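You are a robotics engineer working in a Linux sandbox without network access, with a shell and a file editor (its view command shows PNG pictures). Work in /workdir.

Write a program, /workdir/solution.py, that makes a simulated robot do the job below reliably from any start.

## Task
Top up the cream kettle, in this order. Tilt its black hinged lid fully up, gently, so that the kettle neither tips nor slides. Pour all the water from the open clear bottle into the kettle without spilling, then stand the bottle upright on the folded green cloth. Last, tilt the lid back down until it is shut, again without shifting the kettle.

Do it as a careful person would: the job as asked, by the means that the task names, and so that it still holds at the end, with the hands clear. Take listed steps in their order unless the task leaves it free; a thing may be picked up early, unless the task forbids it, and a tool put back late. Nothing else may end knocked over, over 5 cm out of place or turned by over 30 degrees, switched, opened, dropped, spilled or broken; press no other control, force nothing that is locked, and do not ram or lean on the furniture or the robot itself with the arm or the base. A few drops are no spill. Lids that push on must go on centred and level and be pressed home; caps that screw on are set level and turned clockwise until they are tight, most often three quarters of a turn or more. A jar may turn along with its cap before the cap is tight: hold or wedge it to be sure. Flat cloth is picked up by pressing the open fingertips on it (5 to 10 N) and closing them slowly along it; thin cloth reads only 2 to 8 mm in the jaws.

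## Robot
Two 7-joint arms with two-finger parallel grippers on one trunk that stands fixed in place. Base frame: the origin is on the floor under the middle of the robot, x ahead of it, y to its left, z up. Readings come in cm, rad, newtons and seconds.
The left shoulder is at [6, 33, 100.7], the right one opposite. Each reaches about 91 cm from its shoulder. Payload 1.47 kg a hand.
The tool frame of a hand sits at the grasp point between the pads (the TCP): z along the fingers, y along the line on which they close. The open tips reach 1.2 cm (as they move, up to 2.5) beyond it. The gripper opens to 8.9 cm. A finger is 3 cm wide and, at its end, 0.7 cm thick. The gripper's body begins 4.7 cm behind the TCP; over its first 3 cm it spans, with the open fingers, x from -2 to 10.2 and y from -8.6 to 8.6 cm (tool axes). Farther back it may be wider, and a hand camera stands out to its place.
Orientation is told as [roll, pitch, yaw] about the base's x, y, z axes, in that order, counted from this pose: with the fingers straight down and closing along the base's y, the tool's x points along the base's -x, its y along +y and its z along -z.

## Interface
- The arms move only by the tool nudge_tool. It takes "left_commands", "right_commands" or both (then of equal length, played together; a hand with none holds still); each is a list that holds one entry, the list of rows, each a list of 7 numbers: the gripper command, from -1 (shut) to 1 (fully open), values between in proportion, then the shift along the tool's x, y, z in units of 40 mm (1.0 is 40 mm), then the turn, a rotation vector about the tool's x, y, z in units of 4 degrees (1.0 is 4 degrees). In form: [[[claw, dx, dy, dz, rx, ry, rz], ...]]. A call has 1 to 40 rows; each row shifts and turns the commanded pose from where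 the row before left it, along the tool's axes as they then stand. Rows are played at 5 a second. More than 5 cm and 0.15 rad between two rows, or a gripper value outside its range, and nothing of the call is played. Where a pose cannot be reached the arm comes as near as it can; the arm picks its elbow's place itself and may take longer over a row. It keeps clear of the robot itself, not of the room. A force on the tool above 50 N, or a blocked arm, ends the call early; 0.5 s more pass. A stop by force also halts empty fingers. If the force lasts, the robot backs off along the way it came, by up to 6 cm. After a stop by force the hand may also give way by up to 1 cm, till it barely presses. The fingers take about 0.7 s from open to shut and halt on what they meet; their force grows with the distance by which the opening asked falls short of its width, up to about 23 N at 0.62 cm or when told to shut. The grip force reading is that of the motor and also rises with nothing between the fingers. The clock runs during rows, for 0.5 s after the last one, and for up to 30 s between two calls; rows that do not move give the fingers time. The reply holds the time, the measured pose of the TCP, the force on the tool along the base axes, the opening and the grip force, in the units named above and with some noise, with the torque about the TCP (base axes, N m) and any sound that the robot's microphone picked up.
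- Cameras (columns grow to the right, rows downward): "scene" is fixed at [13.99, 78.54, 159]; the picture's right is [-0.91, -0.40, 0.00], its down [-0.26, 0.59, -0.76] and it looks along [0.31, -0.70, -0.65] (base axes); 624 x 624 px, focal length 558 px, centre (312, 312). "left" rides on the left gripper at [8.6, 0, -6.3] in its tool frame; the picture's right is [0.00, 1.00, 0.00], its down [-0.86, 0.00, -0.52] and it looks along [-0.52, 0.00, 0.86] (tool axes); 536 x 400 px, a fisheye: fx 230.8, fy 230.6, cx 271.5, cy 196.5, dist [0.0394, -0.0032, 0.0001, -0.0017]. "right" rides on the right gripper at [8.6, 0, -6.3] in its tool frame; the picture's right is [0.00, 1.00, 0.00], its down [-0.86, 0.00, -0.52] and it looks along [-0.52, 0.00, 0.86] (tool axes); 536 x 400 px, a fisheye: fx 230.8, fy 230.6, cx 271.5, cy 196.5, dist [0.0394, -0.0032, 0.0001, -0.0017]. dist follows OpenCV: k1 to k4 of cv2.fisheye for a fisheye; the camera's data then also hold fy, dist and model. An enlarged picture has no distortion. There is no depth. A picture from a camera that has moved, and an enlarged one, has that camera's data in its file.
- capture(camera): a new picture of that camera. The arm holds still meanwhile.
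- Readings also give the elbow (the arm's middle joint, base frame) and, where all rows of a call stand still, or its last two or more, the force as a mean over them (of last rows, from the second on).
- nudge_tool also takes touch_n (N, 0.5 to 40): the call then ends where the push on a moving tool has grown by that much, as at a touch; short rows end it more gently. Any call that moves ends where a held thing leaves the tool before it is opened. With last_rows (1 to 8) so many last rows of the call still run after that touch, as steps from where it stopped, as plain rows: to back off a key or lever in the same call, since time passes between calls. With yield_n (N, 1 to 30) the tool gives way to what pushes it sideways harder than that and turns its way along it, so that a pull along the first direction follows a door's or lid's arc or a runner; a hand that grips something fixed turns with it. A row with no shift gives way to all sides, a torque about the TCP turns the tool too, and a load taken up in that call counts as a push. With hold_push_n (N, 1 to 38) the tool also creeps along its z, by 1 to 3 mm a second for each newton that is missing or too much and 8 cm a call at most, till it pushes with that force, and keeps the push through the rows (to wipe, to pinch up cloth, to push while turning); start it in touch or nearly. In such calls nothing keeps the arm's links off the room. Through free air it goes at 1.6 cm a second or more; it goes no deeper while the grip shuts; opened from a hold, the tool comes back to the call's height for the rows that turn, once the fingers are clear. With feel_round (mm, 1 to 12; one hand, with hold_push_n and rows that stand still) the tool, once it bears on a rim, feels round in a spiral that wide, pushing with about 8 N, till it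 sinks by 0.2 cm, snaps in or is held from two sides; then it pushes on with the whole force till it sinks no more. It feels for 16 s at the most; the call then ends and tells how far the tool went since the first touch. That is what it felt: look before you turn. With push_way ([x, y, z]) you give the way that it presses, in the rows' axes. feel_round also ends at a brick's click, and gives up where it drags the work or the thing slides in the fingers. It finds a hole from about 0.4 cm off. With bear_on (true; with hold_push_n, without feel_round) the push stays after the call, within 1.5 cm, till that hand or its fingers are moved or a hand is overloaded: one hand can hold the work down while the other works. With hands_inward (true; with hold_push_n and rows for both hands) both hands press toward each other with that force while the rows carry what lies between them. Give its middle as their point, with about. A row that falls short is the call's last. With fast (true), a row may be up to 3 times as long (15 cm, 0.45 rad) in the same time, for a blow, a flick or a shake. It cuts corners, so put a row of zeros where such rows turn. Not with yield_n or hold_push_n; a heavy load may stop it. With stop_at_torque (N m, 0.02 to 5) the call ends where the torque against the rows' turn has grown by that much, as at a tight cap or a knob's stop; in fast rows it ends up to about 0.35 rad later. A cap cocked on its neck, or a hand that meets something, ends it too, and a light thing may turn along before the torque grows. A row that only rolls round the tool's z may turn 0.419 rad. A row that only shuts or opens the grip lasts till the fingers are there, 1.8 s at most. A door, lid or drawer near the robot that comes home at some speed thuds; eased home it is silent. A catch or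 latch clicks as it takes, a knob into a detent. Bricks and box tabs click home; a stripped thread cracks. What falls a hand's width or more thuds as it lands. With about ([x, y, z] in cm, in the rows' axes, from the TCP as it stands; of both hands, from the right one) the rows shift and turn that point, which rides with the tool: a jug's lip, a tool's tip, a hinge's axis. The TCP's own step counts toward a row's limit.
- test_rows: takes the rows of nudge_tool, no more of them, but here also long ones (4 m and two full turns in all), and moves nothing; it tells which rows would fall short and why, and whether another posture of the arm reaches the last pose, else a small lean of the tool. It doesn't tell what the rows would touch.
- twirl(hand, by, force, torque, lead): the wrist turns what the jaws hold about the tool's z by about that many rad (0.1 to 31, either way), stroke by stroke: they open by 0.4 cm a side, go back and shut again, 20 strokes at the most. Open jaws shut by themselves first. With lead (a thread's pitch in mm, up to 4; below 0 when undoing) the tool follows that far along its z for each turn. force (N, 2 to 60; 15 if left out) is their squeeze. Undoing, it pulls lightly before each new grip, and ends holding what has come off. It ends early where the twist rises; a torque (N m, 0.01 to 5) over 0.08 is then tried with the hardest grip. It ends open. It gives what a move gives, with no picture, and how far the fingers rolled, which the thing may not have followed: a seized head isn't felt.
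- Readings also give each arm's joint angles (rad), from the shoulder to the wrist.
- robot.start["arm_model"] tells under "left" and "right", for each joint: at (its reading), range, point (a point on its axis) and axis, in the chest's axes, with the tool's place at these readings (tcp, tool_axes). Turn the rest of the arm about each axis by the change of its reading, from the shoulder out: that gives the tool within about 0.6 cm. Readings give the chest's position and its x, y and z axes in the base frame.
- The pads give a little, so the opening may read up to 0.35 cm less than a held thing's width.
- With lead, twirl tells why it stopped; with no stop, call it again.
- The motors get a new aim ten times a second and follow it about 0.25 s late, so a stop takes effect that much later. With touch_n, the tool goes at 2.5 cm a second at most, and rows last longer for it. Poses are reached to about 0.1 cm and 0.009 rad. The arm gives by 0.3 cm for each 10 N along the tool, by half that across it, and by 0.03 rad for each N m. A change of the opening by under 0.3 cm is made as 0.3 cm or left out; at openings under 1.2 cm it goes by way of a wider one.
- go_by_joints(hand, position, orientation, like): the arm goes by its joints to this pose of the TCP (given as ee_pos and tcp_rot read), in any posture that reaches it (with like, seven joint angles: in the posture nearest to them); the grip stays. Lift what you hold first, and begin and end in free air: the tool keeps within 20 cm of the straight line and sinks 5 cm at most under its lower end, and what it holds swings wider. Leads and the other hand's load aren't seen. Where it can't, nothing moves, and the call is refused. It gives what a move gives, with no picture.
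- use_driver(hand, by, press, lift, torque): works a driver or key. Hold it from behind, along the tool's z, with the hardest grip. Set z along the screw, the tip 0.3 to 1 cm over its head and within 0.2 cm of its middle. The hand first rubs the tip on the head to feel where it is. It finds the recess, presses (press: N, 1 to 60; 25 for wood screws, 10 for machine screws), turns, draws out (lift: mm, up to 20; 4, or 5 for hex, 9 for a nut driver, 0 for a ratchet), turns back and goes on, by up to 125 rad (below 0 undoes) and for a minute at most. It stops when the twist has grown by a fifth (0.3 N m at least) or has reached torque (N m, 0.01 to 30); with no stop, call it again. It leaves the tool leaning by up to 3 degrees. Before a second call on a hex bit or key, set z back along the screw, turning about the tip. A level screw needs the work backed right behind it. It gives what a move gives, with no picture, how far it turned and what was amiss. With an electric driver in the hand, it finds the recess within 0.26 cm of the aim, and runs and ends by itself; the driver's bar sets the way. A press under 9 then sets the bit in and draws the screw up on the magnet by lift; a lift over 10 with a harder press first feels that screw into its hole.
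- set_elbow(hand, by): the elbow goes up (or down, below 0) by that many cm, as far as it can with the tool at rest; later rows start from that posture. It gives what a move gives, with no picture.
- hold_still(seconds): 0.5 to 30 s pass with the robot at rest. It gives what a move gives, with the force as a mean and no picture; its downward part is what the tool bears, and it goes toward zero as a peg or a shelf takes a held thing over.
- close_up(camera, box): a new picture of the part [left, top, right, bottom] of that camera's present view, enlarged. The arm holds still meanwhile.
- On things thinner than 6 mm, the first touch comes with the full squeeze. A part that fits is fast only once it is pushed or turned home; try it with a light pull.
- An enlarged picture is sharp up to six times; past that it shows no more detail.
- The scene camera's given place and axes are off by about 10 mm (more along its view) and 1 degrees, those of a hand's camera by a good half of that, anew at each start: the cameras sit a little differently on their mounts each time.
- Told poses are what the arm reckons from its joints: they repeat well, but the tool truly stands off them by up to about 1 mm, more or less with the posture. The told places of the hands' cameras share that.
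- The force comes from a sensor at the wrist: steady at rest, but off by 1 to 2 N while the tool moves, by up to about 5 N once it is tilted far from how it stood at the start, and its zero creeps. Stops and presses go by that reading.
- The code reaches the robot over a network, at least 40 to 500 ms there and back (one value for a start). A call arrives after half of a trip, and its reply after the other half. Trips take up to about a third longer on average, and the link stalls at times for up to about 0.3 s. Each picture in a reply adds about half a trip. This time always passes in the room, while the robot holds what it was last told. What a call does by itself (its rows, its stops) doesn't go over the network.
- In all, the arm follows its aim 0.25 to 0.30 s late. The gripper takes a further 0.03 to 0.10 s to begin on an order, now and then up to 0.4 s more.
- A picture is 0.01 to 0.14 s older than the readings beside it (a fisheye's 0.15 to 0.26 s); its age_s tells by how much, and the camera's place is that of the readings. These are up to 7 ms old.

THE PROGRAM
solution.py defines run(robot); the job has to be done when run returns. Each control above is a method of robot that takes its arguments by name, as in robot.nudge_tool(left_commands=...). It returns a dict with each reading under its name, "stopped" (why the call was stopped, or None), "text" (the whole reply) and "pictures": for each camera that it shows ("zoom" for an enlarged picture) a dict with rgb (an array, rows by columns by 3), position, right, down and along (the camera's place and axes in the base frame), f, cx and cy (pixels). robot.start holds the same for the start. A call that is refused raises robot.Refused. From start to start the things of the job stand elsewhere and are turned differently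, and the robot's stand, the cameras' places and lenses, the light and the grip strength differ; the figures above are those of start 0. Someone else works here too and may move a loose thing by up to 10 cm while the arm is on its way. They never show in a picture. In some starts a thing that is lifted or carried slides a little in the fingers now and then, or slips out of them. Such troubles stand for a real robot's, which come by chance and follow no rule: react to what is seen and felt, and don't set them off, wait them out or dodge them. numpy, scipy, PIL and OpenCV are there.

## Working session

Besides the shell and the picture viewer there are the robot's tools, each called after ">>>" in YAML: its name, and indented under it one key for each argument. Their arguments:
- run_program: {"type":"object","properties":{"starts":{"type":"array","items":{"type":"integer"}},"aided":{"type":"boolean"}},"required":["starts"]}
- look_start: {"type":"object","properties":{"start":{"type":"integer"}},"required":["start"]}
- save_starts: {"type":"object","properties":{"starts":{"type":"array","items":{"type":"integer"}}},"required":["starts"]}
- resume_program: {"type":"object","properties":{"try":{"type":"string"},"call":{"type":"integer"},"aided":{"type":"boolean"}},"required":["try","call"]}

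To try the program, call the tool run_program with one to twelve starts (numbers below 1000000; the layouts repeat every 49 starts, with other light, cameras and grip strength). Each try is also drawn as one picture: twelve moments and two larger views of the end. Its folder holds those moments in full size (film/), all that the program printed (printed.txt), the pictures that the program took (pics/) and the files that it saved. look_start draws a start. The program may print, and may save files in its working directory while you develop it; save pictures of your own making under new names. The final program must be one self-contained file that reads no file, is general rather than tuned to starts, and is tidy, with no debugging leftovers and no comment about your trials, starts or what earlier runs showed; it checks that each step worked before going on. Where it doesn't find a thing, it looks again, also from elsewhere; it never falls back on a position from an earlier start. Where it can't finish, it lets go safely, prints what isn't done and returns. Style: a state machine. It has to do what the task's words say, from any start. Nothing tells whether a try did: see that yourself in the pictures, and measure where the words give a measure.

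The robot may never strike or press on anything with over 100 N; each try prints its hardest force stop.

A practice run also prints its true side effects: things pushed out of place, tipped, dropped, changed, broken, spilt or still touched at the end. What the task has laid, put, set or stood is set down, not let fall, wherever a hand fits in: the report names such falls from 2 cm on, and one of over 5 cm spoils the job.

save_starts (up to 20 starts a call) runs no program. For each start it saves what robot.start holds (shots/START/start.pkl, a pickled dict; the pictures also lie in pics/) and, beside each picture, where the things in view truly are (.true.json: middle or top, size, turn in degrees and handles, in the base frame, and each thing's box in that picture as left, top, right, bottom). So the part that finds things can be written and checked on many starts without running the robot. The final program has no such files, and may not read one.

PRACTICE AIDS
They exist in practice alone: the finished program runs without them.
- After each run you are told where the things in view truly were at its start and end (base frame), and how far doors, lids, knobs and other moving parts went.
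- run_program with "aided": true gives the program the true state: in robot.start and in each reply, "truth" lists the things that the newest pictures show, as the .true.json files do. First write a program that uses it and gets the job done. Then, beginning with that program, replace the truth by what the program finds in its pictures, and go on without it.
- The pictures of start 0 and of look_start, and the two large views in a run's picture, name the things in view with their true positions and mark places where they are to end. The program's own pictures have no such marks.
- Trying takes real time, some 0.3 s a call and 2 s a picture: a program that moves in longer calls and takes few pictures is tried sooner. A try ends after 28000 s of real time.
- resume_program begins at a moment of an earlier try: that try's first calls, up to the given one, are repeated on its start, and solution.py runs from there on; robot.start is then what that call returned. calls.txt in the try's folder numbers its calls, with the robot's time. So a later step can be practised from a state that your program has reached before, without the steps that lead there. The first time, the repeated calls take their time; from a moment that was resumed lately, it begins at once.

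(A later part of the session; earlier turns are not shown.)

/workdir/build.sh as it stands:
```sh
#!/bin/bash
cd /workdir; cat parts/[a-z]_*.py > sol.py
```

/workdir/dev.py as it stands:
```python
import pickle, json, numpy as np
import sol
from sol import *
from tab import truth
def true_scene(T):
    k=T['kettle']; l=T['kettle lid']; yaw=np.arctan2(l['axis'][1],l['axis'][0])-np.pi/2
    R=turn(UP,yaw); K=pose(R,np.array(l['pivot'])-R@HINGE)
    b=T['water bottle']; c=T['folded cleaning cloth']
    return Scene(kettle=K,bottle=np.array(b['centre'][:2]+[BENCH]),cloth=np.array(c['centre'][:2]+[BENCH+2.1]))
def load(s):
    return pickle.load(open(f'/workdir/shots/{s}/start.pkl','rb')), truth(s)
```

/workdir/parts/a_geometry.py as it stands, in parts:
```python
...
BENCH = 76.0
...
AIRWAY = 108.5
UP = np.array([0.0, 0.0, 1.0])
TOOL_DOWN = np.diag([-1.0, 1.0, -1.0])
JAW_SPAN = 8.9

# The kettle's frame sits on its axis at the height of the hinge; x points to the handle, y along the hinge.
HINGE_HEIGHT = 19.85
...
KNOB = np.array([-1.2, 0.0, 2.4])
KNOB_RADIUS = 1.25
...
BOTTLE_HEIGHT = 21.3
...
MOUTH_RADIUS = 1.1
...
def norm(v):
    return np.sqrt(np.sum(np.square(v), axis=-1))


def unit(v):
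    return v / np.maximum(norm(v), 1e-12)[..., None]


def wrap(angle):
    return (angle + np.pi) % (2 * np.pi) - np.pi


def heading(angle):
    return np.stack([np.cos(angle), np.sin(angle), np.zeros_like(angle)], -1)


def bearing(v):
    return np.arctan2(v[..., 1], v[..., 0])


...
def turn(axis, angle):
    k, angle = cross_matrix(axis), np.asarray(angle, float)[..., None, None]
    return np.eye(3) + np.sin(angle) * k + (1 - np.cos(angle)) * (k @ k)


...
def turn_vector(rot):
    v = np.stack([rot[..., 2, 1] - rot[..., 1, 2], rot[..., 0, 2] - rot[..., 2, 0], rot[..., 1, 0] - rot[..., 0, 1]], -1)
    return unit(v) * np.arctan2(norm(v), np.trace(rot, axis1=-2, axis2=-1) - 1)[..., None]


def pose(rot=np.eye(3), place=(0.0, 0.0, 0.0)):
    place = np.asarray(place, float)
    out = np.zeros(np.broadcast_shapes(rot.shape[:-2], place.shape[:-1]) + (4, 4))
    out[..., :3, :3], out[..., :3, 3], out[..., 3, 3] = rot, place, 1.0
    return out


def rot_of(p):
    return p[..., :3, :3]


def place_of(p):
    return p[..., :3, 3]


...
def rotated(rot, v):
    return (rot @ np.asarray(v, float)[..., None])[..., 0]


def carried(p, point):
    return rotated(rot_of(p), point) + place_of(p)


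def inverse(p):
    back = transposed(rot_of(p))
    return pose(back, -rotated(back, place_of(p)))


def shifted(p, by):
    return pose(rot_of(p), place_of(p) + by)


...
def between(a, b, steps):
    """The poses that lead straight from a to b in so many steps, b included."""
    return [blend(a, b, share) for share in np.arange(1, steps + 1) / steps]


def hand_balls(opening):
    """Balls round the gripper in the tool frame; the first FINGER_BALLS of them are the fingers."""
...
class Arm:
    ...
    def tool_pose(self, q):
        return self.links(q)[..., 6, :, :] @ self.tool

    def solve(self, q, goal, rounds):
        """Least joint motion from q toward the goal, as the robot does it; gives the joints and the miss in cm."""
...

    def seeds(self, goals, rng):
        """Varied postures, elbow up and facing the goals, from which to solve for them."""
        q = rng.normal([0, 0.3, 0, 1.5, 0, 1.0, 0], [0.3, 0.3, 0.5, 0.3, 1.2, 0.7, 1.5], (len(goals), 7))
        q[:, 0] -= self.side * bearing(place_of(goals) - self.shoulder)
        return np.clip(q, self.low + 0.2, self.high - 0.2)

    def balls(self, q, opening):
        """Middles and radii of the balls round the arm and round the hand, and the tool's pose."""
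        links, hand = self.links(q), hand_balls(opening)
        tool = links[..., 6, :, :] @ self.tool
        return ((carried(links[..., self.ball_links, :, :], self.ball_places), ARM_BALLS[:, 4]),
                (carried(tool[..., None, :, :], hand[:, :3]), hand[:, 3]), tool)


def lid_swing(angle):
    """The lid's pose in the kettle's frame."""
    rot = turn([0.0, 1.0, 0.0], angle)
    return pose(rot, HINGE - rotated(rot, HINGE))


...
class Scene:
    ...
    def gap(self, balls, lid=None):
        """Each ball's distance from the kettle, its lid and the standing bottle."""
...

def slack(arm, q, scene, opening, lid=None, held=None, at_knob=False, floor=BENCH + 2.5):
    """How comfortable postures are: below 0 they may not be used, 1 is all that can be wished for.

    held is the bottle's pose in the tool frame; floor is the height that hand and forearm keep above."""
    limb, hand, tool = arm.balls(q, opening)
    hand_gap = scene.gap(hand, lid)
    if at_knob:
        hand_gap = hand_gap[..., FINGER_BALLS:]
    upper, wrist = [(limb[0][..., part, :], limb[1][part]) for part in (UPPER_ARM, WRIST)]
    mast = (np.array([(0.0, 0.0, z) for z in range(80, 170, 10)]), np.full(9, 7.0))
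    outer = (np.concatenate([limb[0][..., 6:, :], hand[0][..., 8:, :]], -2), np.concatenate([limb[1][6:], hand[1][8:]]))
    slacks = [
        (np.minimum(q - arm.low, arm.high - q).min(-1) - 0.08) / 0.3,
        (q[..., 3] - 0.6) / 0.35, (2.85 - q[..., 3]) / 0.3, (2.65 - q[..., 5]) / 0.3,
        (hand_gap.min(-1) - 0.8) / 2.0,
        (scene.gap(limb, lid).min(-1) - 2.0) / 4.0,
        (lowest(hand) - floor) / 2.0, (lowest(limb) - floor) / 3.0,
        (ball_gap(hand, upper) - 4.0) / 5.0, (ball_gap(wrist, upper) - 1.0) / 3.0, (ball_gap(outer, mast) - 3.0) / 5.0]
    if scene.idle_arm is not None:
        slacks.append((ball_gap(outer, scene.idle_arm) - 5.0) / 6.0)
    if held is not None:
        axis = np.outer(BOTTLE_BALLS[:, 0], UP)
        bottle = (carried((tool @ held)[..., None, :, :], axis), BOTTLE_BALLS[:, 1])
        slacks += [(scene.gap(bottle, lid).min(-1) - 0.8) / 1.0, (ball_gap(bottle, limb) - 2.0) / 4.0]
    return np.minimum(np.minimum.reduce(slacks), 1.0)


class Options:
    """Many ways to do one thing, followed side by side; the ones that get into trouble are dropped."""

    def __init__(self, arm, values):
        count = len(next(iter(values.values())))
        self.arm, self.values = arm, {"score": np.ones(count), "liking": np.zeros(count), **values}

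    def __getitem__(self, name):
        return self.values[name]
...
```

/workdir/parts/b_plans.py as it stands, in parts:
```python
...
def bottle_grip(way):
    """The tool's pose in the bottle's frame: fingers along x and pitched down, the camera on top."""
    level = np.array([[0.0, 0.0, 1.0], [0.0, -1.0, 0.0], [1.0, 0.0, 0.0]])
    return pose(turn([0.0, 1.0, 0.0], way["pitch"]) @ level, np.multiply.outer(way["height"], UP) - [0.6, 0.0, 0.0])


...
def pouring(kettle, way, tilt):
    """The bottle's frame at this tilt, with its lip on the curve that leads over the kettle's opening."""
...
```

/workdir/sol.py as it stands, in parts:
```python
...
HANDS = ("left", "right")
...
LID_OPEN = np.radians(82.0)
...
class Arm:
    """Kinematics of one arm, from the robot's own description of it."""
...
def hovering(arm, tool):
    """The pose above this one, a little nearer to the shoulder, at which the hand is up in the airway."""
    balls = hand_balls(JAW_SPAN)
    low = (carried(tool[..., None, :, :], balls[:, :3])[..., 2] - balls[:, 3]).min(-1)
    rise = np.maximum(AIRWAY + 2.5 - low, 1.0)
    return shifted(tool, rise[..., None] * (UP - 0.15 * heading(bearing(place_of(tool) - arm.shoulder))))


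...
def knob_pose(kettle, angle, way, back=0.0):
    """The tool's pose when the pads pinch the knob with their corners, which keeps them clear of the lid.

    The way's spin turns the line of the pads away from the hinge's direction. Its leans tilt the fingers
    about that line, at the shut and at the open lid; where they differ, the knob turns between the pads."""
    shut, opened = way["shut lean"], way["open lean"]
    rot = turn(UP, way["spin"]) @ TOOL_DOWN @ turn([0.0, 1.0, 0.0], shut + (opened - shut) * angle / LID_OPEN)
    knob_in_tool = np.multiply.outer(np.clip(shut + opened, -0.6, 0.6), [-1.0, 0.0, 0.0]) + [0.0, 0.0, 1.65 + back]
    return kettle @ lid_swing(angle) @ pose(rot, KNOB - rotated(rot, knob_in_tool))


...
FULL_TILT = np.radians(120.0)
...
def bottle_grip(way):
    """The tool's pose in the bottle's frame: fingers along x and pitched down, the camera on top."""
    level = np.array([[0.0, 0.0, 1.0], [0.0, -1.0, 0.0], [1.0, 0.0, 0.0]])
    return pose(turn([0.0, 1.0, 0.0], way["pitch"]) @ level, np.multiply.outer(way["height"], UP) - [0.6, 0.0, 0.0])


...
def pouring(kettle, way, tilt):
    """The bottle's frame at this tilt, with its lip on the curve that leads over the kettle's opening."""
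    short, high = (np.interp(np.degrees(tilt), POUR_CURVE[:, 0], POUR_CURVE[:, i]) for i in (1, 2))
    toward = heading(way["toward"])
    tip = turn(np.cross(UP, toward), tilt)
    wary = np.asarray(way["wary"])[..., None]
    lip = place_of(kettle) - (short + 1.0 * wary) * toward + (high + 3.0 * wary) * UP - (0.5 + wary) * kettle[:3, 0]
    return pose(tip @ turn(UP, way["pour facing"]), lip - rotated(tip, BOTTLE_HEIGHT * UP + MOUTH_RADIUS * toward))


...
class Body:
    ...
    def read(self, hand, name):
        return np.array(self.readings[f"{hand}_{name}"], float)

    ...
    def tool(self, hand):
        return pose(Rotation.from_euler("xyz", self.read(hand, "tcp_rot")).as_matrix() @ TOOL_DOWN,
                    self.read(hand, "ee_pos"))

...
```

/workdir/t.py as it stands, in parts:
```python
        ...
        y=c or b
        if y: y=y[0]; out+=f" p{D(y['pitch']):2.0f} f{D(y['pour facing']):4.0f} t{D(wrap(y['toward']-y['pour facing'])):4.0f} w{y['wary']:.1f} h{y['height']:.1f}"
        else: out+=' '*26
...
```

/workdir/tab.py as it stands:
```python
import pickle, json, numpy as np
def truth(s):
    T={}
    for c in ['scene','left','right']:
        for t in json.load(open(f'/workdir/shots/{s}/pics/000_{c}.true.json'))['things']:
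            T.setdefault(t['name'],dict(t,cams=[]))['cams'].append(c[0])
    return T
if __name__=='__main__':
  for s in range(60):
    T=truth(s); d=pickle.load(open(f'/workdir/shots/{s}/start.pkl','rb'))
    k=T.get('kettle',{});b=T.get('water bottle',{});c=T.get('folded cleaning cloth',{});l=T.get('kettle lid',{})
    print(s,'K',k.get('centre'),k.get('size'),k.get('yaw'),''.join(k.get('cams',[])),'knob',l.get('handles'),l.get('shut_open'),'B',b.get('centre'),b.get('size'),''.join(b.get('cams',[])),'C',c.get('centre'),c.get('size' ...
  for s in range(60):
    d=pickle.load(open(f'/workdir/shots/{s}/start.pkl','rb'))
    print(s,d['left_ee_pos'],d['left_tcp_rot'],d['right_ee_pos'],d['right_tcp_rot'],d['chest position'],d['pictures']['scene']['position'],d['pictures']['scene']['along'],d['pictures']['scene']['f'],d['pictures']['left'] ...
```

```bash
cd /workdir; cat > t2.py <<'EOF'
from dev import *
import inspect,sys,time
D=np.degrees
src=inspect.getsource(sol.slack).replace("return np.minimum(np.minimum.reduce(slacks), 1.0)","return np.array(slacks)").replace('def slack','def terms')
exec(src)
names='lim q4lo q4hi q6 hand limb floorH floorL self1 self2 mast bottle botlimb miss haste'.split()
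def evaluate(arm,sc,P,q):
    w={'pitch':P[:,0],'pour facing':P[:,1],'toward':P[:,1]+P[:,2],'wary':P[:,3],'height':P[:,4]*5}
    G=bottle_grip(w); S=None; q0=None
    for i,t in enumerate(np.linspace(FULL_TILT,0,11)):
        goal=pouring(sc.kettle,w,t)@G; qb=q
        q,miss=arm.solve(q,goal,14 if i==0 else 4)
        if i==0: q0=q; qb=q
        s=np.concatenate([terms(arm,q,sc,6.4,held=inverse(G)),[1-miss*10],[(5-np.abs(q-qb).max(-1)/0.35)/2.5]])
        S=s if S is None else np.minimum(S,s)
    return S,q0,q
for s in map(int,sys.argv[1:]):
    d,T=load(s); sc=true_scene(T); sc.lid=LID_OPEN; sc.bottle=None; rng=np.random.default_rng(0)
    print(s,place_of(sc.kettle)[:2].round(0),T['kettle']['yaw'])
    for h in HANDS:
      for lo,hi in ((-2.0,-0.8),(-0.8,0.8),(0.8,2.0)):
        arm=Arm(h,d); n=1000
        LO=np.array([0,-2.2,lo,0,1.2]); HI=np.array([0.45,2.2,hi,1,2.2])
        P=rng.uniform(LO,HI,(n,5)); q=arm.seeds(np.tile(sc.kettle,(n,1,1)),rng); q[:,2]+=rng.normal(0,.5,n)
        for it in range(7):
            S,q,qe=evaluate(arm,sc,P,q); v=np.minimum(S,1).min(0)+0.1*np.minimum(S,1).mean(0); o=np.argsort(-v)[:30]; b=o[0]
            if it==6: break
            k=np.repeat(o,10); sg=0.15*0.8**it*(np.arange(300)%10>0)[:,None]
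            P=np.clip(P[k]+rng.normal(0,1,(300,5))*sg*[.6,1,1,1.5,1.5],LO,HI); q=np.clip(q[k]+rng.normal(0,1.5,(300,7))*sg,arm.low,arm.high)
        if S[:,b].min()>-0.3: print(f"   {h[0]} {S[:,b].min():.2f} p{D(P[b,0]):.0f} f{D(P[b,1]):.0f} t{D(P[b,2]):.0f} w{P[b,3]:.1f} h{P[b,4]*5:.1f}",[names[i] for i in np.argsort(S[:,b])[:3]],q[b].round(1),qe[b].round(1))
EOF
export OMP_NUM_THREADS=1 OPENBLAS_NUM_THREADS=1; python t2.py 9 12 14 22 > o0.txt & python t2.py 29 34 36 47 > o1.txt; wait; cat o0.txt o1.txt
```

```text
9 [ 68. -26.] 89.0
   l -0.03 p1 f-23 t46 w0.2 h6.3 ['hand', 'q4lo', 'mast'] [ 0.5  1.1  0.8  0.6 -0.   0.9  1.4] [ 1.4  0.8 -0.7  1.2 -1.7  0.4  2.3]
   l 0.99 p18 f-71 t107 w0.9 h6.0 ['miss', 'hand', 'limb'] [ 0.5  1.   0.8  1.1  2.6  0.7 -1.3] [ 0.9  0.8 -0.   1.   1.3  0.3 -1.3]
   r 1.00 p0 f86 t-95 w0.8 h10.7 ['miss', 'hand', 'haste'] [-0.4  0.3 -0.   2.   1.5  1.8 -0.2] [-0.4  0.2 -0.   1.9  1.4  1.9 -2.1]
   r 0.97 p1 f56 t46 w0.3 h6.0 ['miss', 'lim', 'haste'] [-1.3  0.2  1.2  1.9 -1.1  0.3 -1.3] [-1.4  1.5  1.7  1.8 -0.   0.6 -1.4]
   r 1.00 p2 f-55 t94 w1.0 h7.2 ['miss', 'hand', 'q4hi'] [ 0.4 -0.1 -0.1  2.4 -1.8  1.4  0.2] [ 0.5 -0.1 -0.   2.2 -1.7  1.4  2.2]
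12 [ 72. -33.] 150.0
   l 0.22 p0 f-20 t-78 w1.0 h6.0 ['hand', 'q4lo', 'bottle'] [ 1.   1.  -0.6  0.8 -0.9  0.5 -0.6] [ 1.2  1.3 -1.4  1.  -0.4 -0.2  1.6]
   r 0.92 p0 f-63 t-47 w1.0 h6.0 ['hand', 'q4lo', 'miss'] [ 0.9  0.4 -0.8  1.7  0.5  0.3  2. ] [ 1.   1.2 -1.3  1.  -0.4  1.2  1.6]
   r 1.00 p26 f55 t24 w0.9 h6.9 ['miss', 'hand', 'haste'] [ 0.3  0.4 -0.3  1.4 -1.   1.2 -1. ] [-0.6  0.5  0.2  1.3  1.1  1.4 -1.7]
   r 1.00 p0 f39 t80 w0.4 h6.7 ['miss', 'lim', 'haste'] [-1.3  1.3  1.5  1.7 -0.9  0.1 -2.6] [-1.3  1.4  1.6  1.6  0.   0.3 -1.4]
14 [ 80. -20.] 168.0
   l 0.27 p0 f-11 t-72 w1.0 h6.0 ['hand', 'q4lo', 'miss'] [ 0.9  1.  -0.7  0.7 -0.7  0.8 -0.7] [ 1.2  1.2 -1.4  1.3 -0.  -0.3  1.2]
   r 0.90 p0 f-36 t-46 w1.0 h6.0 ['hand', 'miss', 'bottle'] [-0.   0.6  0.5  1.3  0.   0.4  1.9] [ 0.9  0.9 -0.5  1.  -1.3  1.1  1.9]
   r 1.00 p0 f55 t46 w1.0 h7.0 ['miss', 'hand', 'q4lo'] [-0.4  0.6  0.5  1.3 -1.   0.6 -1.4] [-0.9  1.3  1.5  1.1  0.2  0.7 -1.5]
   r 1.00 p0 f38 t83 w0.9 h6.1 ['miss', 'lim', 'q4lo'] [-0.8  1.5  1.6  1.2 -1.1  0.2 -2.4] [-0.8  1.5  1.6  1.2 -0.4  0.2 -1.1]
22 [77. -5.] 163.0
   l 1.00 p0 f-64 t-51 w1.0 h6.0 ['miss', 'hand', 'q4lo'] [ 0.2  0.7  0.3  1.1 -0.9  0.5 -1.4] [-0.4  1.3  1.4  1.   0.3  0.5 -1.5]
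   l 1.00 p0 f-55 t-46 w1.0 h6.0 ['miss', 'hand', 'q4lo'] [ 0.1  0.7  0.6  1.  -1.2  1.  -1.1] [-0.6  1.4  1.6  1.4 -0.4  0.1 -1. ]
   l 0.74 p0 f5 t46 w1.0 h7.6 ['hand', 'bottle', 'miss'] [ 0.1  0.8  0.8  1.1 -0.1  0.6  1.7] [ 1.   0.7 -0.3  1.1 -1.6  0.9  2. ]
   r 0.44 p0 f-19 t-65 w1.0 h6.0 ['hand', 'bottle', 'miss'] [ 1.   0.8 -0.7  1.3  0.4  0.   2.2] [ 1.2  1.2 -1.3  1.  -0.4  0.6  1.6]
   r 0.98 p0 f37 t46 w1.0 h6.2 ['miss', 'hand', 'haste'] [-0.3  0.6  1.   1.3 -1.4  1.2 -0.8] [-0.8  0.9  1.   1.7 -1.  -0.5  0.1]
   r 1.00 p0 f12 t93 w1.0 h6.8 ['miss', 'hand', 'haste'] [ 0.3  0.7 -0.4  1.6 -0.3 -0.9 -1.6] [-0.1  0.6  0.4  1.7  0.  -0.7 -0.3]
29 [ 65. -29.] 131.0
   l 0.67 p0 f-63 t-54 w1.0 h6.1 ['hand', 'bottle', 'q4lo'] [ 0.8  0.8 -0.1  0.9 -0.8  0.7 -1.1] [-0.1  1.3  1.4  1.3 -0.1 -0.1 -1.2]
   l 0.07 p0 f-16 t45 w0.4 h6.1 ['q4lo', 'hand', 'mast'] [ 0.6  1.1  0.8  0.6 -0.2  0.8  1.6] [ 1.3  0.9 -0.4  1.  -1.6  0.8  2. ]
   l 0.68 p0 f-30 t51 w1.0 h6.0 ['q4lo', 'hand', 'miss'] [ 0.4  1.1  1.2  0.8 -0.4  0.8  1.6] [ 1.1  0.7 -0.1  1.2 -2.1  0.6  2.2]
   r 1.00 p0 f104 t-82 w0.9 h6.4 ['miss', 'bottle', 'q6'] [-0.7  0.7  0.3  1.1  0.9  2.3  0. ] [-1.   0.6  0.6  1.4  1.   2.  -2. ]
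   r 1.00 p25 f33 t11 w1.0 h7.3 ['miss', 'q4lo', 'hand'] [ 0.3  0.6 -0.2  1.  -0.7  2.2 -0.8] [ 0.3 -0.4 -0.6  2.3  1.1  0.7 -1.6]
   r 1.00 p0 f21 t85 w0.5 h10.4 ['miss', 'hand', 'lim'] [-0.3  0.3 -0.1  2.2 -0.7 -1.  -1.7] [-0.7  0.4  0.3  1.9 -1.1 -1.   0.6]
34 [ 66. -30.] 124.0
   l 0.56 p0 f-66 t-57 w1.0 h6.0 ['q4lo', 'bottle', 'hand'] [ 0.7  0.9 -0.1  0.8 -0.7  0.6 -1.3] [ 0.   1.3  1.4  1.1  0.1  0.1 -1.4]
   l 0.59 p0 f-46 t57 w1.0 h6.0 ['hand', 'bottle', 'q4lo'] [0.7 0.8 0.2 0.9 0.9 0.9 0.9] [ 1.1  0.8 -0.1  1.4  0.4 -0.6 -0.3]
   r 1.00 p2 f109 t-94 w1.0 h7.8 ['miss', 'bottle', 'hand'] [-0.7  0.6  0.2  1.4  1.2  2.2 -0. ] [-0.8  0.7  0.5  1.3  1.   2.2 -2. ]
   r 1.00 p3 f48 t38 w1.0 h8.1 ['miss', 'hand', 'lim'] [-1.6  0.3  1.7  1.9 -1.2  0.8 -1. ] [-1.6  1.5  1.8  1.9 -0.3  0.5 -1.1]
   r 1.00 p0 f12 t85 w0.3 h8.0 ['miss', 'lim', 'hand'] [-0.2  0.3 -0.1  2.3 -0.5 -1.  -1.8] [-0.7  0.3  0.3  2.2 -0.8 -1.   0.4]
36 [ 73. -26.] 136.0
   l 0.42 p0 f-44 t-65 w1.0 h6.0 ['hand', 'bottle', 'q4lo'] [ 0.5  0.9  0.3  0.8 -1.3  0.6 -0.9] [ 0.3  1.1  0.3  0.8 -0.9 -0.4  0.6]
   l 0.46 p0 f-38 t63 w1.0 h6.0 ['hand', 'mast', 'q4lo'] [ 0.4  1.1  1.1  0.8 -0.3  0.5  1.4] [ 1.4  1.3 -1.5  1.1 -0.5 -0.4  1.8]
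   r 0.60 p0 f-54 t-57 w1.0 h6.0 ['q4lo', 'hand', 'bottle'] [ 1.2  0.8 -1.2  1.5  0.9  0.3  2. ] [ 1.   1.4 -1.6  0.8 -0.   1.1  1.4]
   r 0.98 p7 f67 t34 w0.8 h7.8 ['miss', 'hand', 'q4lo'] [-0.9  0.6  1.3  1.5 -1.4  1.  -1.2] [-1.   1.5  1.8  1.  -0.3  1.2 -1.2]
   r 1.00 p0 f-2 t89 w1.0 h7.1 ['miss', 'hand', 'lim'] [ 0.   0.4 -0.2  2.1 -0.1 -0.9 -1.9] [-0.5  0.4  0.4  2.1 -0.1 -0.9 -0.1]
47 [ 77. -25.] 163.0
   l 0.29 p0 f-14 t-71 w1.0 h6.1 ['hand', 'q4lo', 'bottle'] [ 1.   1.1 -0.8  0.7 -0.5  0.8 -0.8] [ 1.2  1.2 -1.3  1.3  0.2 -0.3  1. ]
   r 0.91 p0 f-40 t-46 w1.0 h6.0 ['hand', 'bottle', 'miss'] [0.2 0.4 0.1 1.6 0.5 0.3 1.6] [ 1.1  0.9 -1.   1.3 -1.1  0.9  1.9]
   r 0.98 p2 f62 t40 w1.0 h7.1 ['miss', 'q4lo', 'hand'] [-0.7  0.7  1.1  1.4 -1.3  0.8 -1.3] [-0.9  1.4  1.7  1.  -0.1  1.  -1.3]
   r 1.00 p0 f38 t81 w0.7 h6.7 ['miss', 'hand', 'lim'] [-1.   1.3  1.4  1.5 -0.9 -0.  -2.5] [-1.   1.4  1.6  1.5  0.   0.2 -1.4]
```

```bash
cd /workdir; python - <<'EOF'
p='/workdir/parts/a_geometry.py'; s=open(p).read()
s=s[:s.index('class Options:')].rstrip()+'\n'
s=s.replace("(q[..., 3] - 0.6) / 0.35,","(q[..., 1] + 1.0) / 0.3, (q[..., 3] - 0.6) / 0.35,")
s=s.replace("q = rng.normal([0, 0.3, 0, 1.5, 0, 1.0, 0], [0.3, 0.3, 0.5, 0.3, 1.2, 0.7, 1.5], (len(goals), 7))","q = rng.normal([0, 0.3, 0, 1.5, 0, 0.8, 0], [0.3, 0.3, 0.7, 0.3, 1.2, 0.8, 1.5], (len(goals), 7))")
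s=s.replace("(scene.gap(bottle, lid).min(-1) - 0.8) / 1.0,","(scene.gap(bottle, lid).min(-1) - 0.8) / 1.5,")
open(p,'w').write(s)
EOF
cat > parts/b_plans.py <<'EOF'


# ------------------------------------------------------------------------------------------------
# Planning: a way is a dict of the free choices in a move, with the postures that belong to them
# ------------------------------------------------------------------------------------------------

class Ways:
    """Many ways to do one thing, rehearsed side by side; each is scored by its tightest moment."""

    def __init__(self, arm, values):
        self.arm, self.values = arm, values

    def __getitem__(self, name):
        return self.values[name]

    def __setitem__(self, name, value):
        self.values[name] = value

    def keep(self, which):
        self.values = {name: value[which] for name, value in self.values.items()}

    def begin(self, goals):
        self["q"], miss = self.arm.solve(self["first"], goals, 14)
        self["first"], self["score"] = self["q"], np.ones(len(miss))
        self.keep(miss < 0.1)

    def follow(self, goals, scene, opening, **situation):
        """Goes through the goals, each a stack with one pose for each way, and drops the hopeless ways."""
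        for goal in goals if len(self["q"]) else []:
            before = self.arm.tool_pose(self["q"])
            stride = norm(place_of(goal) - place_of(before)) / 25 + norm(turn_vector(rot_of(inverse(before) @ goal)))
            q, miss = self.arm.solve(self["q"], goal, 4)
            haste = np.abs(q - self["q"]).max(-1) / (stride + 0.03)
            self["q"] = q
            self["score"] = np.minimum.reduce([self["score"], 1.2 - 10 * miss, (5.0 - haste) / 2.5,
                                               slack(self.arm, q, scene, opening, **situation)])
        self.keep(self["score"] > -1.5)


def search(arm, spans, rehearse, rng, count, rounds, near=None):
    """Breeds ways whose values lie within spans and gives the best, or None.

    rehearse(ways) begins and follows them and gives the liking for each; near is a posture to stay close to."""
    ways = Ways(arm, {name: rng.uniform(*span, count) for name, span in spans.items()})
    ways["first"] = arm.seeds(count, rng)
    if near is not None:
        ways["first"][::2] = near + rng.normal(0, 0.3, ways["first"][::2].shape)
    for age in range(rounds):
        if age:
            ways.keep(np.repeat(np.arange(len(ways["q"])), 8))
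            change = 0.1 * 0.75 ** age * (np.arange(len(ways["q"])) % 8 > 0)
            for name, (low, high) in spans.items():
                ways[name] = np.clip(ways[name] + rng.normal(0, change * min(high - low, 2.5)), low, high)
            ways["first"] = ways["first"] + rng.normal(0, 2.5, ways["first"].shape) * change[:, None]
        liking = rehearse(ways)
        strain = norm(ways["first"][:, 2:] - NATURAL[2:]) if near is None else 2 * norm(ways["first"] - near)
        ways["merit"] = ways["score"] + liking - 0.05 * strain
        ways.keep(np.argsort(-ways["merit"] - 10 * (ways["score"] >= 0))[:30])
        if not len(ways["q"]):
            return None
    return dict({name: value[0] for name, value in ways.values.items()}, hand=arm.hand) if ways["score"][0] >= 0 else None


def best_of(ways, enough=0.75):
    """The first way that is comfortable enough, else the best of them all, else None."""
    best = None
    for way in filter(None, ways):
        if way["score"] >= enough and (best is None or way["merit"] > best["merit"]):
            return way
        best = max(way, best or way, key=lambda w: w["merit"])
    return best


def hovering(arm, tool):
    """The pose above this one, a little nearer to the shoulder, at which the hand is up in the airway."""
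    balls = hand_balls(JAW_SPAN)
    low = (carried(tool[..., None, :, :], balls[:, :3])[..., 2] - balls[:, 3]).min(-1)
    rise = np.maximum(AIRWAY + 2.5 - low, 1.0)
    return shifted(tool, rise[..., None] * (UP - 0.15 * heading(bearing(place_of(tool) - arm.shoulder))))


def righted(tool, held):
    """The tool's nearest pose at which the held bottle is upright."""
    axis = (tool @ held)[..., :3, 2]
    return pose(turn(unit(np.cross(axis, UP)), np.arccos(np.clip(axis[..., 2], -1, 1))) @ rot_of(tool), place_of(tool))


def plan_route(arm, start, goal, scene, rng, held=None):
    """Postures that lead through the airway from start to goal, with a held bottle kept upright; or None."""
    def ease_of(q):
        return slack(arm, q, scene, JAW_SPAN, held=held, floor=AIRWAY if held is None else AIRWAY - 6.0)

    ends = [min(0.0, ease_of(q)) - 0.1 for q in (start, goal)]
    allowed = np.interp(np.arange(1, 25), [0, 5, 19, 24], [ends[0], 0.0, 0.0, ends[1]])[:, None]
    farthest = max(60.0, *(place_of(arm.tool_pose(q))[0] + 3.0 for q in (start, goal)))
    steps = np.linspace(0, 1, 9)[1:, None, None]
    for count, spread in ((1, 0.0), (60, 0.15), (150, 0.3), (300, 0.6), (400, 1.0)):
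        stray = (rng.normal([0, -0.6, 0, 0, 0, 0, 0], 1, (count, 7)) + rng.normal(0, 0.5, (2, count, 7))) * spread
        vias = np.clip(start + (goal - start) * np.array([1 / 3, 2 / 3])[:, None, None] + stray, arm.low, arm.high)
        stops = [np.tile(start, (count, 1)), *vias, np.tile(goal, (count, 1))]
        path = np.concatenate([a + (b - a) * steps for a, b in zip(stops, stops[1:])])
        miss = np.zeros(path.shape[:2])
        if held is not None:
            path[:-1], miss[:-1] = arm.solve(path[:-1], righted(arm.tool_pose(path[:-1]), held), 6)
        hops = norm(np.diff(path, axis=0, prepend=stops[0][None]))
        ease = (ease_of(path) - allowed).min(0)
        usable = (ease >= 0) & (miss.max(0) < 1) & (hops.max(0) < 0.5)
        usable &= place_of(arm.tool_pose(path))[..., 0].max(0) <= farthest
        if usable.any():
            return path[:, np.argmax(np.where(usable, np.minimum(ease, 0.5) - 0.2 * hops.sum(0), -np.inf))]
    return None


# ------------------------------------------------------------------------------------------------
# Planning the lid's swing
# ------------------------------------------------------------------------------------------------

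KNOB_JAWS = 5.0
KNOB_APPROACH = 6.0


def knob_pose(kettle, angle, way, back=0.0):
    """The tool's pose when the pads pinch the knob with their corners, which keeps them clear of the lid.

    The way's spin turns the line of the pads away from the hinge's direction and its lean tilts the fingers
    about that line. Its slip is how far the knob turns between the pads while the lid swings."""
    lean = way["lean"] + way["slip"] * angle / LID_OPEN
    rot = turn(UP, way["spin"]) @ TOOL_DOWN @ turn([0.0, 1.0, 0.0], lean)
    corner = np.clip(2 * way["lean"] + way["slip"], -0.6, 0.6)
    knob_in_tool = np.multiply.outer(corner, [-1.0, 0.0, 0.0]) + [0.0, 0.0, 1.65 + back]
    return kettle @ lid_swing(angle) @ pose(rot, KNOB - rotated(rot, knob_in_tool))


def plan_lid(arm, scene, rng, slip):
    """A way to carry the knob between the shut and the open lid, with so much slip at the most."""
    def rehearse(ways):
        def at(angle, back=0.0):
            return knob_pose(scene.kettle, angle, ways, back)

        def leave(angle, name):
            ways["on knob"] = ways["q"]
            ways.follow([at(angle, KNOB_APPROACH / 2)], scene, KNOB_JAWS, lid=angle, at_knob=True)
            off = at(angle, KNOB_APPROACH)
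            ways.follow([off] + between(off, hovering(arm, off), 2), scene, KNOB_JAWS, lid=angle)
            ways[name], ways["q"] = ways["q"], ways["on knob"]

        ways.begin(at(LID_OPEN))
        ways.keep((ways["lean"] > -1.2) & (ways["lean"] + ways["slip"] > -1.2) & (ways["lean"] + ways["slip"] < 1.66))
        ways.follow([at(LID_OPEN)], scene, KNOB_JAWS, lid=LID_OPEN, at_knob=True)
        leave(LID_OPEN, "open")
        for angle in np.linspace(LID_OPEN, 0, 8)[1:]:
            ways.follow([at(angle)], scene, 2 * KNOB_RADIUS, lid=angle, at_knob=True)
        leave(0.0, "shut")
        return -0.3 * np.abs(ways["slip"]) - 0.15 * np.abs(ways["lean"] - 0.4) - 0.05 * np.abs(np.sin(ways["spin"]))

    return search(arm, {"spin": (-3.5, 3.5), "lean": (-1.2, 1.45), "slip": (-slip, slip)}, rehearse, rng, 2000, 4)


# ------------------------------------------------------------------------------------------------
# Planning with the bottle
# ------------------------------------------------------------------------------------------------

GRIP_JAWS = 6.4
BOTTLE_APPROACH = 9.0
CARRYING_HEIGHT = BENCH + 28.0
# How far the fingers point down (degrees) and how high up they take the bottle, the most liked first.
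GRIPS = ((15.0, 9.3), (20.0, 7.5), (5.0, 8.5), (3.0, 7.3), (10.0, 6.5), (25.0, 6.0))
FULL_TILT = np.radians(120.0)
# Tilt in degrees; how far the lip stands short of the kettle's axis; how high it stands over the hinge.
POUR_CURVE = np.array([(0, 11.0, 29.5), (20, 6.5, 22.0), (35, 4.0, 17.0), (45, 3.0, 13.5), (60, 2.5, 9.0), (75, 2.2, 6.0),
                       (90, 1.8, 4.2), (110, 1.2, 3.6), (130, 0.6, 3.6)])


def bottle_grip(pitch, height):
    """The tool's pose in the bottle's frame: fingers along x and pitched down, the camera on top."""
    level = np.array([[0.0, 0.0, 1.0], [0.0, -1.0, 0.0], [1.0, 0.0, 0.0]])
    return pose(turn([0.0, 1.0, 0.0], np.radians(pitch)) @ level, [-0.6, 0.0, height])


def upright(foot, way, back=0.0):
    """The frame of a bottle that stands at foot, or so far back from it toward the hand."""
    return pose(turn(UP, way["facing"]), foot - back * heading(way["facing"]))


def aloft(foot, way):
    return upright(np.append(foot[:2], CARRYING_HEIGHT), way)


def pouring(kettle, way, tilt):
    """The bottle's frame at this tilt, with its lip on the curve that leads over the kettle's opening.

    The way's veer is the angle between the fingers and the tilt; a wary way keeps the lip farther from the lid."""
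    short, high = (np.interp(np.degrees(tilt), POUR_CURVE[:, 0], POUR_CURVE[:, i]) for i in (1, 2))
    toward, wary = heading(way["facing"] + way["veer"]), np.asarray(way["wary"])[..., None]
    tip = turn(np.cross(UP, toward), tilt)
    lip = place_of(kettle) - (short + wary) * toward + (high + 3.0 * wary) * UP - (0.5 + wary) * kettle[:3, 0]
    return pose(tip @ turn(UP, way["facing"]), lip - rotated(tip, BOTTLE_HEIGHT * UP + MOUTH_RADIUS * toward))


def facings(arm, place, spread):
    middle = bearing(place - arm.shoulder)
    return middle - spread, middle + spread


def plan_stand(arm, foot, grip, scene, rng, near=None):
    """A way to stand the held bottle on foot and leave it there; backward, it is a way to take it."""
    def rehearse(ways):
        ways.begin(aloft(foot, ways) @ grip)
        frames = [aloft(foot, ways)] + between(aloft(foot, ways), upright(foot, ways), 4)
        ways.follow([frame @ grip for frame in frames], replace(scene, bottle=None), GRIP_JAWS, held=inverse(grip))
        ways.follow([upright(foot, ways, back) @ grip for back in (0.0, 4.5)], replace(scene, bottle=None), JAW_SPAN)
        off = upright(foot, ways, BOTTLE_APPROACH) @ grip
        ways.follow([off] + between(off, hovering(arm, off), 4), replace(scene, bottle=foot), JAW_SPAN)
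        ways["hover"] = ways["q"]
        return -0.15 * ways["facing"] ** 2

    return search(arm, {"facing": facings(arm, foot, 1.5)}, rehearse, rng, 400, 3, near)


def plan_pour(arm, grip, scene, rng, veers=(-2.0, 2.0), near=None):
    """A way to empty the held bottle into the open kettle."""
    scene = replace(scene, bottle=None)

    def rehearse(ways):
        ways.begin(pouring(scene.kettle, ways, FULL_TILT) @ grip)
        for tilt in np.linspace(FULL_TILT, 0, 11):
            ways.follow([pouring(scene.kettle, ways, tilt) @ grip], scene, GRIP_JAWS, held=inverse(grip))
        ways["ready"] = ways["q"]
        return -0.15 * np.abs(np.abs(ways["veer"]) - np.pi / 2) - 0.15 * ways["wary"]

    spans = {"facing": facings(arm, place_of(scene.kettle), 2.0), "veer": veers, "wary": (0.0, 1.0)}
    return search(arm, spans, rehearse, rng, 1200, 5, near)


def plan_take_and_pour(arm, grip, veers, scene, rng):
    """A way to take the bottle that leads on to a way to pour; its "pour" is that one."""
    pour = plan_pour(arm, grip, scene, rng, veers)
    take = pour and plan_stand(arm, scene.bottle, grip, scene, rng, near=pour["ready"])
    if not take or plan_route(arm, take["first"], pour["ready"], replace(scene, bottle=None), rng, inverse(grip)) is None:
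        return None
    score = min(take["score"], pour["score"])
    return dict(take, grip=grip, pour=pour, score=score, merit=pour["merit"] - pour["score"] + score)
EOF
python - <<'EOF'
p='/workdir/parts/a_geometry.py'; s=open(p).read()
old=s[s.index('    def seeds('):s.index('    def balls(')]
new='''    def seeds(self, count, rng):
        """Varied postures, elbow up and facing the bench, from which to solve for poses."""
        q = rng.normal(NATURAL, [0.4, 0.3, 0.7, 0.3, 1.2, 0.8, 1.5], (count, 7))
        return np.clip(q, self.low + 0.2, self.high - 0.2)

'''
s=s.replace(old,new).replace("JAW_SPAN = 8.9\n","JAW_SPAN = 8.9\nNATURAL = np.array([0.0, 0.3, 0.0, 1.5, 0.0, 0.8, 0.0])\n")
open(p,'w').write(s)
EOF
./build.sh; cat > t.py <<'EOF'
from dev import *
import time,sys
D=np.degrees
for s in list(map(int,sys.argv[2:]) if sys.argv[2:] else range(49))[int(sys.argv[1])::2]:
    d,T=load(s); sc=true_scene(T); rng=np.random.default_rng(0); t=time.time(); A={h:Arm(h,d) for h in HANDS}
    w=best_of(plan_lid(A[h],sc,rng,slip) for slip in (0,1.2) for h in ('right','left'))
    out=f"lid {w['hand'][0]} {w['score']:.2f} sp{D(wrap(w['spin'])):4.0f} ln{D(w['lean']):3.0f} sl{D(w['slip']):3.0f}" if w else 'lid -'
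    sc.lid=LID_OPEN
    w=best_of(plan_take_and_pour(A[h],bottle_grip(*g),v,sc,rng) for g in GRIPS for h in HANDS for v in ((-2,0),(0,2)))
    if w:
        y=w['pour']; c=plan_stand(A[w['hand']],sc.cloth,w['grip'],sc,rng,y['ready'])
        r=c and plan_route(A[w['hand']],y['ready'],c['first'],replace(sc,bottle=None),rng,inverse(w['grip'])) is not None
        out+=f" | {w['hand'][0]} {w['score']:.2f} h{w['grip'][2,3]} tf{D(w['facing']):4.0f} f{D(y['facing']):4.0f} v{D(y['veer']):4.0f} w{y['wary']:.1f} set {c and round(c['score'],2)} {r} {y['ready'].round(1)}"
    print(f"{s:2d}",place_of(sc.kettle)[:2].round(0),f"{T['kettle']['yaw']:4.0f}",out,round(time.time()-t),flush=True)
EOF
export OMP_NUM_THREADS=1 OPENBLAS_NUM_THREADS=1; python t.py 0 > o0.txt & python t.py 1 > o1.txt; wait; sort -n o0.txt o1.txt
```

```text
 0 [ 69. -17.]  116 lid r 1.00 sp 140 ln 23 sl  0 | r 1.00 h9.3 tf  73 f 114 v -94 w0.3 set 1.0 True [-0.8  0.8  1.   1.1  0.6  1.8 -1.7] 5
 1 [ 68. -26.] -133 lid r 1.00 sp-107 ln 21 sl  0 | l 1.00 h9.3 tf  40 f -47 v -77 w0.0 set 0.99 True [ 0.   1.   0.9  1.1 -1.   0.1  0.3] 6
 2 [ 71. -33.]  163 lid r 1.00 sp  89 ln 51 sl  0 | r 0.77 h9.3 tf -12 f -65 v -25 w1.0 set None None [ 0.5  0.8  0.1  0.9 -1.3  1.7  1.7] 3
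 3 [ 58. -34.]   69 lid r 1.00 sp 113 ln 24 sl  0 | l 1.00 h9.3 tf -43 f -73 v 104 w0.9 set 1.0 True [ 1.   0.8  0.1  1.   1.   0.1 -1.1] 4
 4 [ 60. -23.]   56 lid r 1.00 sp 117 ln 56 sl  0 | l 1.00 h9.3 tf -59 f -51 v  91 w0.2 set 1.0 True [ 1.1  0.5 -0.1  1.5  0.8 -0.3 -0.7] 6
 5 [ 63. -28.]  -92 lid r 1.00 sp-172 ln 23 sl  0 | l 1.00 h9.3 tf  42 f   6 v -86 w0.0 set 1.0 True [ 0.8  0.5  0.3  1.4 -1.6  1.1  1.8] 4
 6 [ 69. -44.]   29 lid r 0.73 sp  83 ln 71 sl  0 | r 1.00 h9.3 tf  39 f  47 v -84 w0.0 set 1.0 False [-1.  -0.1  0.5  2.1  1.5  1.3 -2. ] 7
 7 [ 57. -26.] -172 lid r 1.00 sp -82 ln-53 sl  0 | l 1.00 h9.3 tf   6 f -71 v -89 w0.0 set 1.0 True [ 0.   1.2  1.3  1.1 -0.5  0.3 -0.6] 4
 8 [ 69. -36.] -110 lid r 1.00 sp-145 ln 24 sl  0 | r 1.00 h9.3 tf -13 f -58 v -72 w0.0 set 1.0 True [ 1.1  1.4 -1.7  1.2  0.3  1.   1.1] 7
 9 [ 68. -26.]   89 lid r 1.00 sp 119 ln 27 sl  0 | r 1.00 h9.3 tf -11 f  88 v -89 w0.1 set 1.0 True [-0.5  0.2  0.1  1.7  1.2  1.8 -2. ] 5
10 [67. -8.]  -72 lid r 1.00 sp-134 ln 23 sl  0 | l 0.95 h9.3 tf  34 f  34 v -90 w0.0 set 1.0 True [ 1.   0.3 -0.1  1.6 -1.3  1.4  1.9] 3
11 [68. -1.]  -73 lid r 1.00 sp-116 ln 23 sl  0 | l 1.00 h9.3 tf  51 f  22 v -86 w0.0 set 1.0 True [ 0.5  0.   0.2  2.  -1.5  1.   1.9] 4
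12 [ 72. -33.]  150 lid r 1.00 sp   1 ln 19 sl  0 | r 1.00 h9.3 tf -13 f  26 v  96 w0.8 set 1.0 True [-1.2  1.2  1.6  1.5 -0.8  0.3 -0.4] 6
13 [ 56. -28.] -148 lid r 0.99 sp -80 ln-23 sl  0 | l 1.00 h9.3 tf -39 f -68 v -90 w0.2 set 1.0 True [ 0.1  1.   1.2  1.2 -0.3  0.2 -0.7] 4
14 [ 80. -20.]  168 lid r 0.97 sp-100 ln-67 sl  0 | r 1.00 h7.5 tf  65 f  32 v  92 w1.0 set 1.0 True [-0.6  1.   1.1  1.1 -0.2  0.4 -0.7] 9
15 [68. -8.] -171 lid r 1.00 sp  86 ln 54 sl  0 | l 1.00 h9.3 tf -40 f -67 v -88 w0.0 set 1.0 True [-0.3  1.1  1.3  1.1 -0.1  0.5 -1. ] 4
16 [ 65. -36.]  176 lid r 1.00 sp  96 ln-55 sl  0 | r 1.00 h9.3 tf -36 f -81 v  -8 w0.4 set 1.0 True [ 0.6  0.7  0.   1.  -1.3  1.9  1.8] 5
17 [ 60. -34.]  -68 lid r 1.00 sp-130 ln 38 sl  0 | l 1.00 h9.3 tf  43 f -28 v -79 w0.1 set 1.0 True [ 0.7  0.5  0.1  1.3 -1.7  0.3  1.7] 3
18 [ 75. -22.]  -54 lid r 1.00 sp-118 ln 62 sl  0 | l 1.00 h9.3 tf  33 f  -5 v -83 w0.1 set 1.0 True [ 1.1  0.7 -0.7  1.3 -1.   0.3  1.5] 4
19 [ 61. -38.]  -97 lid r 1.00 sp-173 ln 23 sl  0 | l 1.00 h9.3 tf  10 f -17 v -89 w0.2 set 1.0 True [ 0.7  0.7  0.2  1.1 -1.6  0.6  1.6] 4
20 [ 61. -26.]  -81 lid r 1.00 sp-159 ln 23 sl  0 | l 1.00 h9.3 tf  43 f   3 v -84 w0.1 set 1.0 True [ 0.6  0.4  0.4  1.6 -1.6  1.1  1.8] 4
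21 [ 75. -18.]  176 lid r 1.00 sp -98 ln-60 sl  0 | r 0.79 h9.3 tf   9 f  71 v  21 w0.9 set None None [-0.8  1.4  1.8  1.  -0.4  1.2 -1.1] 6
22 [77. -5.]  163 lid r 1.00 sp  88 ln 48 sl  0 | l 0.52 h6.0 tf  -3 f -44 v -90 w0.7 set 1.0 False [ 0.2  0.9  0.2  0.8  0.7  0.5 -1. ] 36
23 [ 76. -20.] -137 lid r 1.00 sp -21 ln 22 sl  0 | l 1.00 h9.3 tf  18 f -30 v -89 w0.2 set 1.0 True [ 0.4  0.9  0.1  1.  -0.2 -0.   0.1] 4
24 [ 71. -22.]  177 lid r 1.00 sp  86 ln 52 sl  0 | r 0.97 h9.3 tf -20 f -55 v -22 w1.0 set 1.0 True [ 1.3  0.9 -1.1  1.1 -0.5  1.3  1.5] 6
25 [ 56. -27.]  -20 lid r 1.00 sp-103 ln 65 sl  0 | l 1.00 h9.3 tf  11 f  -4 v -90 w0.1 set 1.0 True [ 0.6  0.3  0.4  1.7 -1.6  0.9  1.9] 3
26 [75. -7.] -109 lid r 1.00 sp -92 ln 36 sl  0 | l 1.00 h9.3 tf   9 f  -7 v -89 w0.0 set 1.0 True [ 0.3  0.4  0.1  1.5 -1.9  0.3  1.9] 4
27 [ 64. -36.]   40 lid r 1.00 sp 130 ln 66 sl  0 | l 1.00 h9.3 tf  35 f -72 v  92 w0.2 set 1.0 True [ 0.6  1.   0.9  1.  -0.6  0.1 -0.1] 4
28 [ 55. -25.]  -54 lid r 1.00 sp-129 ln 34 sl  0 | l 1.00 h9.3 tf  15 f -14 v -80 w0.0 set 1.0 True [ 0.9  0.1 -0.   1.9 -1.7  0.6  1.9] 3
29 [ 65. -29.]  131 lid r 1.00 sp 141 ln 23 sl  0 | r 1.00 h9.3 tf -10 f  68 v  -1 w0.3 set 1.0 True [-0.5  0.3 -0.2  1.7  1.3  1.7 -2. ] 6
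30 [ 66. -20.]  173 lid r 1.00 sp  88 ln 53 sl  0 | l 0.78 h9.3 tf -54 f -52 v -97 w0.9 set 1.0 True [ 0.3  0.9  0.4  0.9  0.7  0.3 -1.1] 4
31 [ 64. -28.] -172 lid r 1.00 sp  92 ln-49 sl  0 | l 0.78 h9.3 tf -35 f -48 v -91 w1.0 set 1.0 True [ 0.6  0.9  0.2  0.9  0.7  0.2 -0.8] 4
32 [ 60. -19.]   37 lid l 1.00 sp 112 ln 47 sl  0 | l 1.00 h9.3 tf  34 f  37 v -94 w0.3 set 1.0 True [ 0.8  0.6  0.5  1.2 -1.5  1.9  1.9] 3
33 [ 79. -19.]  -99 lid r 1.00 sp -98 ln 28 sl  0 | l 1.00 h9.3 tf  16 f   2 v -89 w0.0 set 1.0 True [ 0.9  0.7 -0.5  1.1 -1.1  0.5  1.5] 4
34 [ 66. -30.]  124 lid r 1.00 sp 141 ln 23 sl  0 | r 1.00 h9.3 tf  64 f  83 v  -3 w0.5 set 1.0 True [-0.9  0.8  0.7  1.   0.8  1.8 -1.7] 5
35 [ 69. -31.] -139 lid r 1.00 sp-107 ln 21 sl  0 | l 0.95 h9.3 tf   8 f -31 v -87 w0.3 set 1.0 True [ 0.7  0.8 -0.1  1.  -0.7  0.   0.8] 4
36 [ 73. -26.]  136 lid r 1.00 sp 100 ln 24 sl  0 | r 0.97 h9.3 tf  41 f  32 v  89 w0.4 set 1.0 True [-1.1  0.9  1.4  1.6 -0.   0.2 -1. ] 4
37 [ 68. -24.] -100 lid r 1.00 sp-141 ln 23 sl  0 | l 1.00 h9.3 tf  14 f   4 v -89 w0.0 set 1.0 True [ 0.8  0.5 -0.1  1.4 -1.5  0.8  1.8] 4
38 [ 61. -22.]  -26 lid r 1.00 sp-112 ln 66 sl  0 | l 1.00 h9.3 tf   5 f -12 v -86 w0.0 set 1.0 True [ 0.9  0.2 -0.2  1.7 -1.7  0.5  1.9] 3
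39 [ 57. -34.]  -49 lid r 1.00 sp-102 ln 47 sl  0 | l 1.00 h9.3 tf  -2 f -28 v -83 w0.0 set 1.0 True [ 0.6  0.5  0.2  1.4 -1.8  0.4  1.7] 3
40 [ 67. -36.]  -12 lid r 0.04 sp-168 ln 39 sl 56 | l 1.00 h9.3 tf   4 f -18 v -90 w0.9 set 1.0 True [ 0.3  1.1  1.4  1.  -2.3  1.   1.2] 4
41 [ 59. -31.]   34 lid r 1.00 sp 108 ln 66 sl  0 | l 0.88 h9.3 tf  28 f  20 v -94 w1.0 set 1.0 True [ 0.8  0.8  0.9  1.  -1.9  1.8  1.7] 3
42 [ 67. -16.]  -63 lid r 1.00 sp-117 ln 32 sl  0 | l 1.00 h9.3 tf  46 f   1 v -86 w0.1 set 1.0 True [ 0.9  0.2 -0.3  1.8 -1.6  0.6  1.9] 3
43 [ 48. -15.]   20 lid l 1.00 sp 113 ln 45 sl  0 | l 1.00 h9.3 tf  12 f -16 v -55 w0.1 set 1.0 True [ 0.3 -0.4  0.6  2.4 -1.6  0.4  2. ] 4
44 [ 65. -22.]  -86 lid r 1.00 sp-166 ln 23 sl  0 | l 1.00 h9.3 tf  23 f  15 v -87 w0.0 set 1.0 True [ 0.8  0.4  0.2  1.5 -1.5  1.2  1.8] 4
45 [ 60. -28.] -109 lid r 1.00 sp-171 ln 23 sl  0 | l 1.00 h9.3 tf   7 f -16 v -84 w0.0 set 1.0 True [ 0.8  0.4 -0.   1.6 -1.7  0.5  1.8] 4
46 [ 72. -19.]  -60 lid r 1.00 sp-116 ln 47 sl  0 | l 1.00 h9.3 tf  23 f  20 v -91 w0.2 set 1.0 True [ 1.1  0.6 -0.4  1.3 -1.2  1.   1.7] 3
47 [ 77. -25.]  163 lid r 1.00 sp  17 ln 21 sl  0 | r 0.85 h9.3 tf   8 f  40 v  90 w0.9 set 0.58 True [-0.8  1.2  1.6  1.1 -0.5  0.6 -0.8] 5
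48 [ 67. -25.]  -91 lid r 1.00 sp-159 ln 23 sl  0 | l 1.00 h9.3 tf  -2 f  12 v -89 w0.0 set 1.0 True [ 0.6  0.6  0.5  1.3 -1.7  1.3  1.8] 4
```

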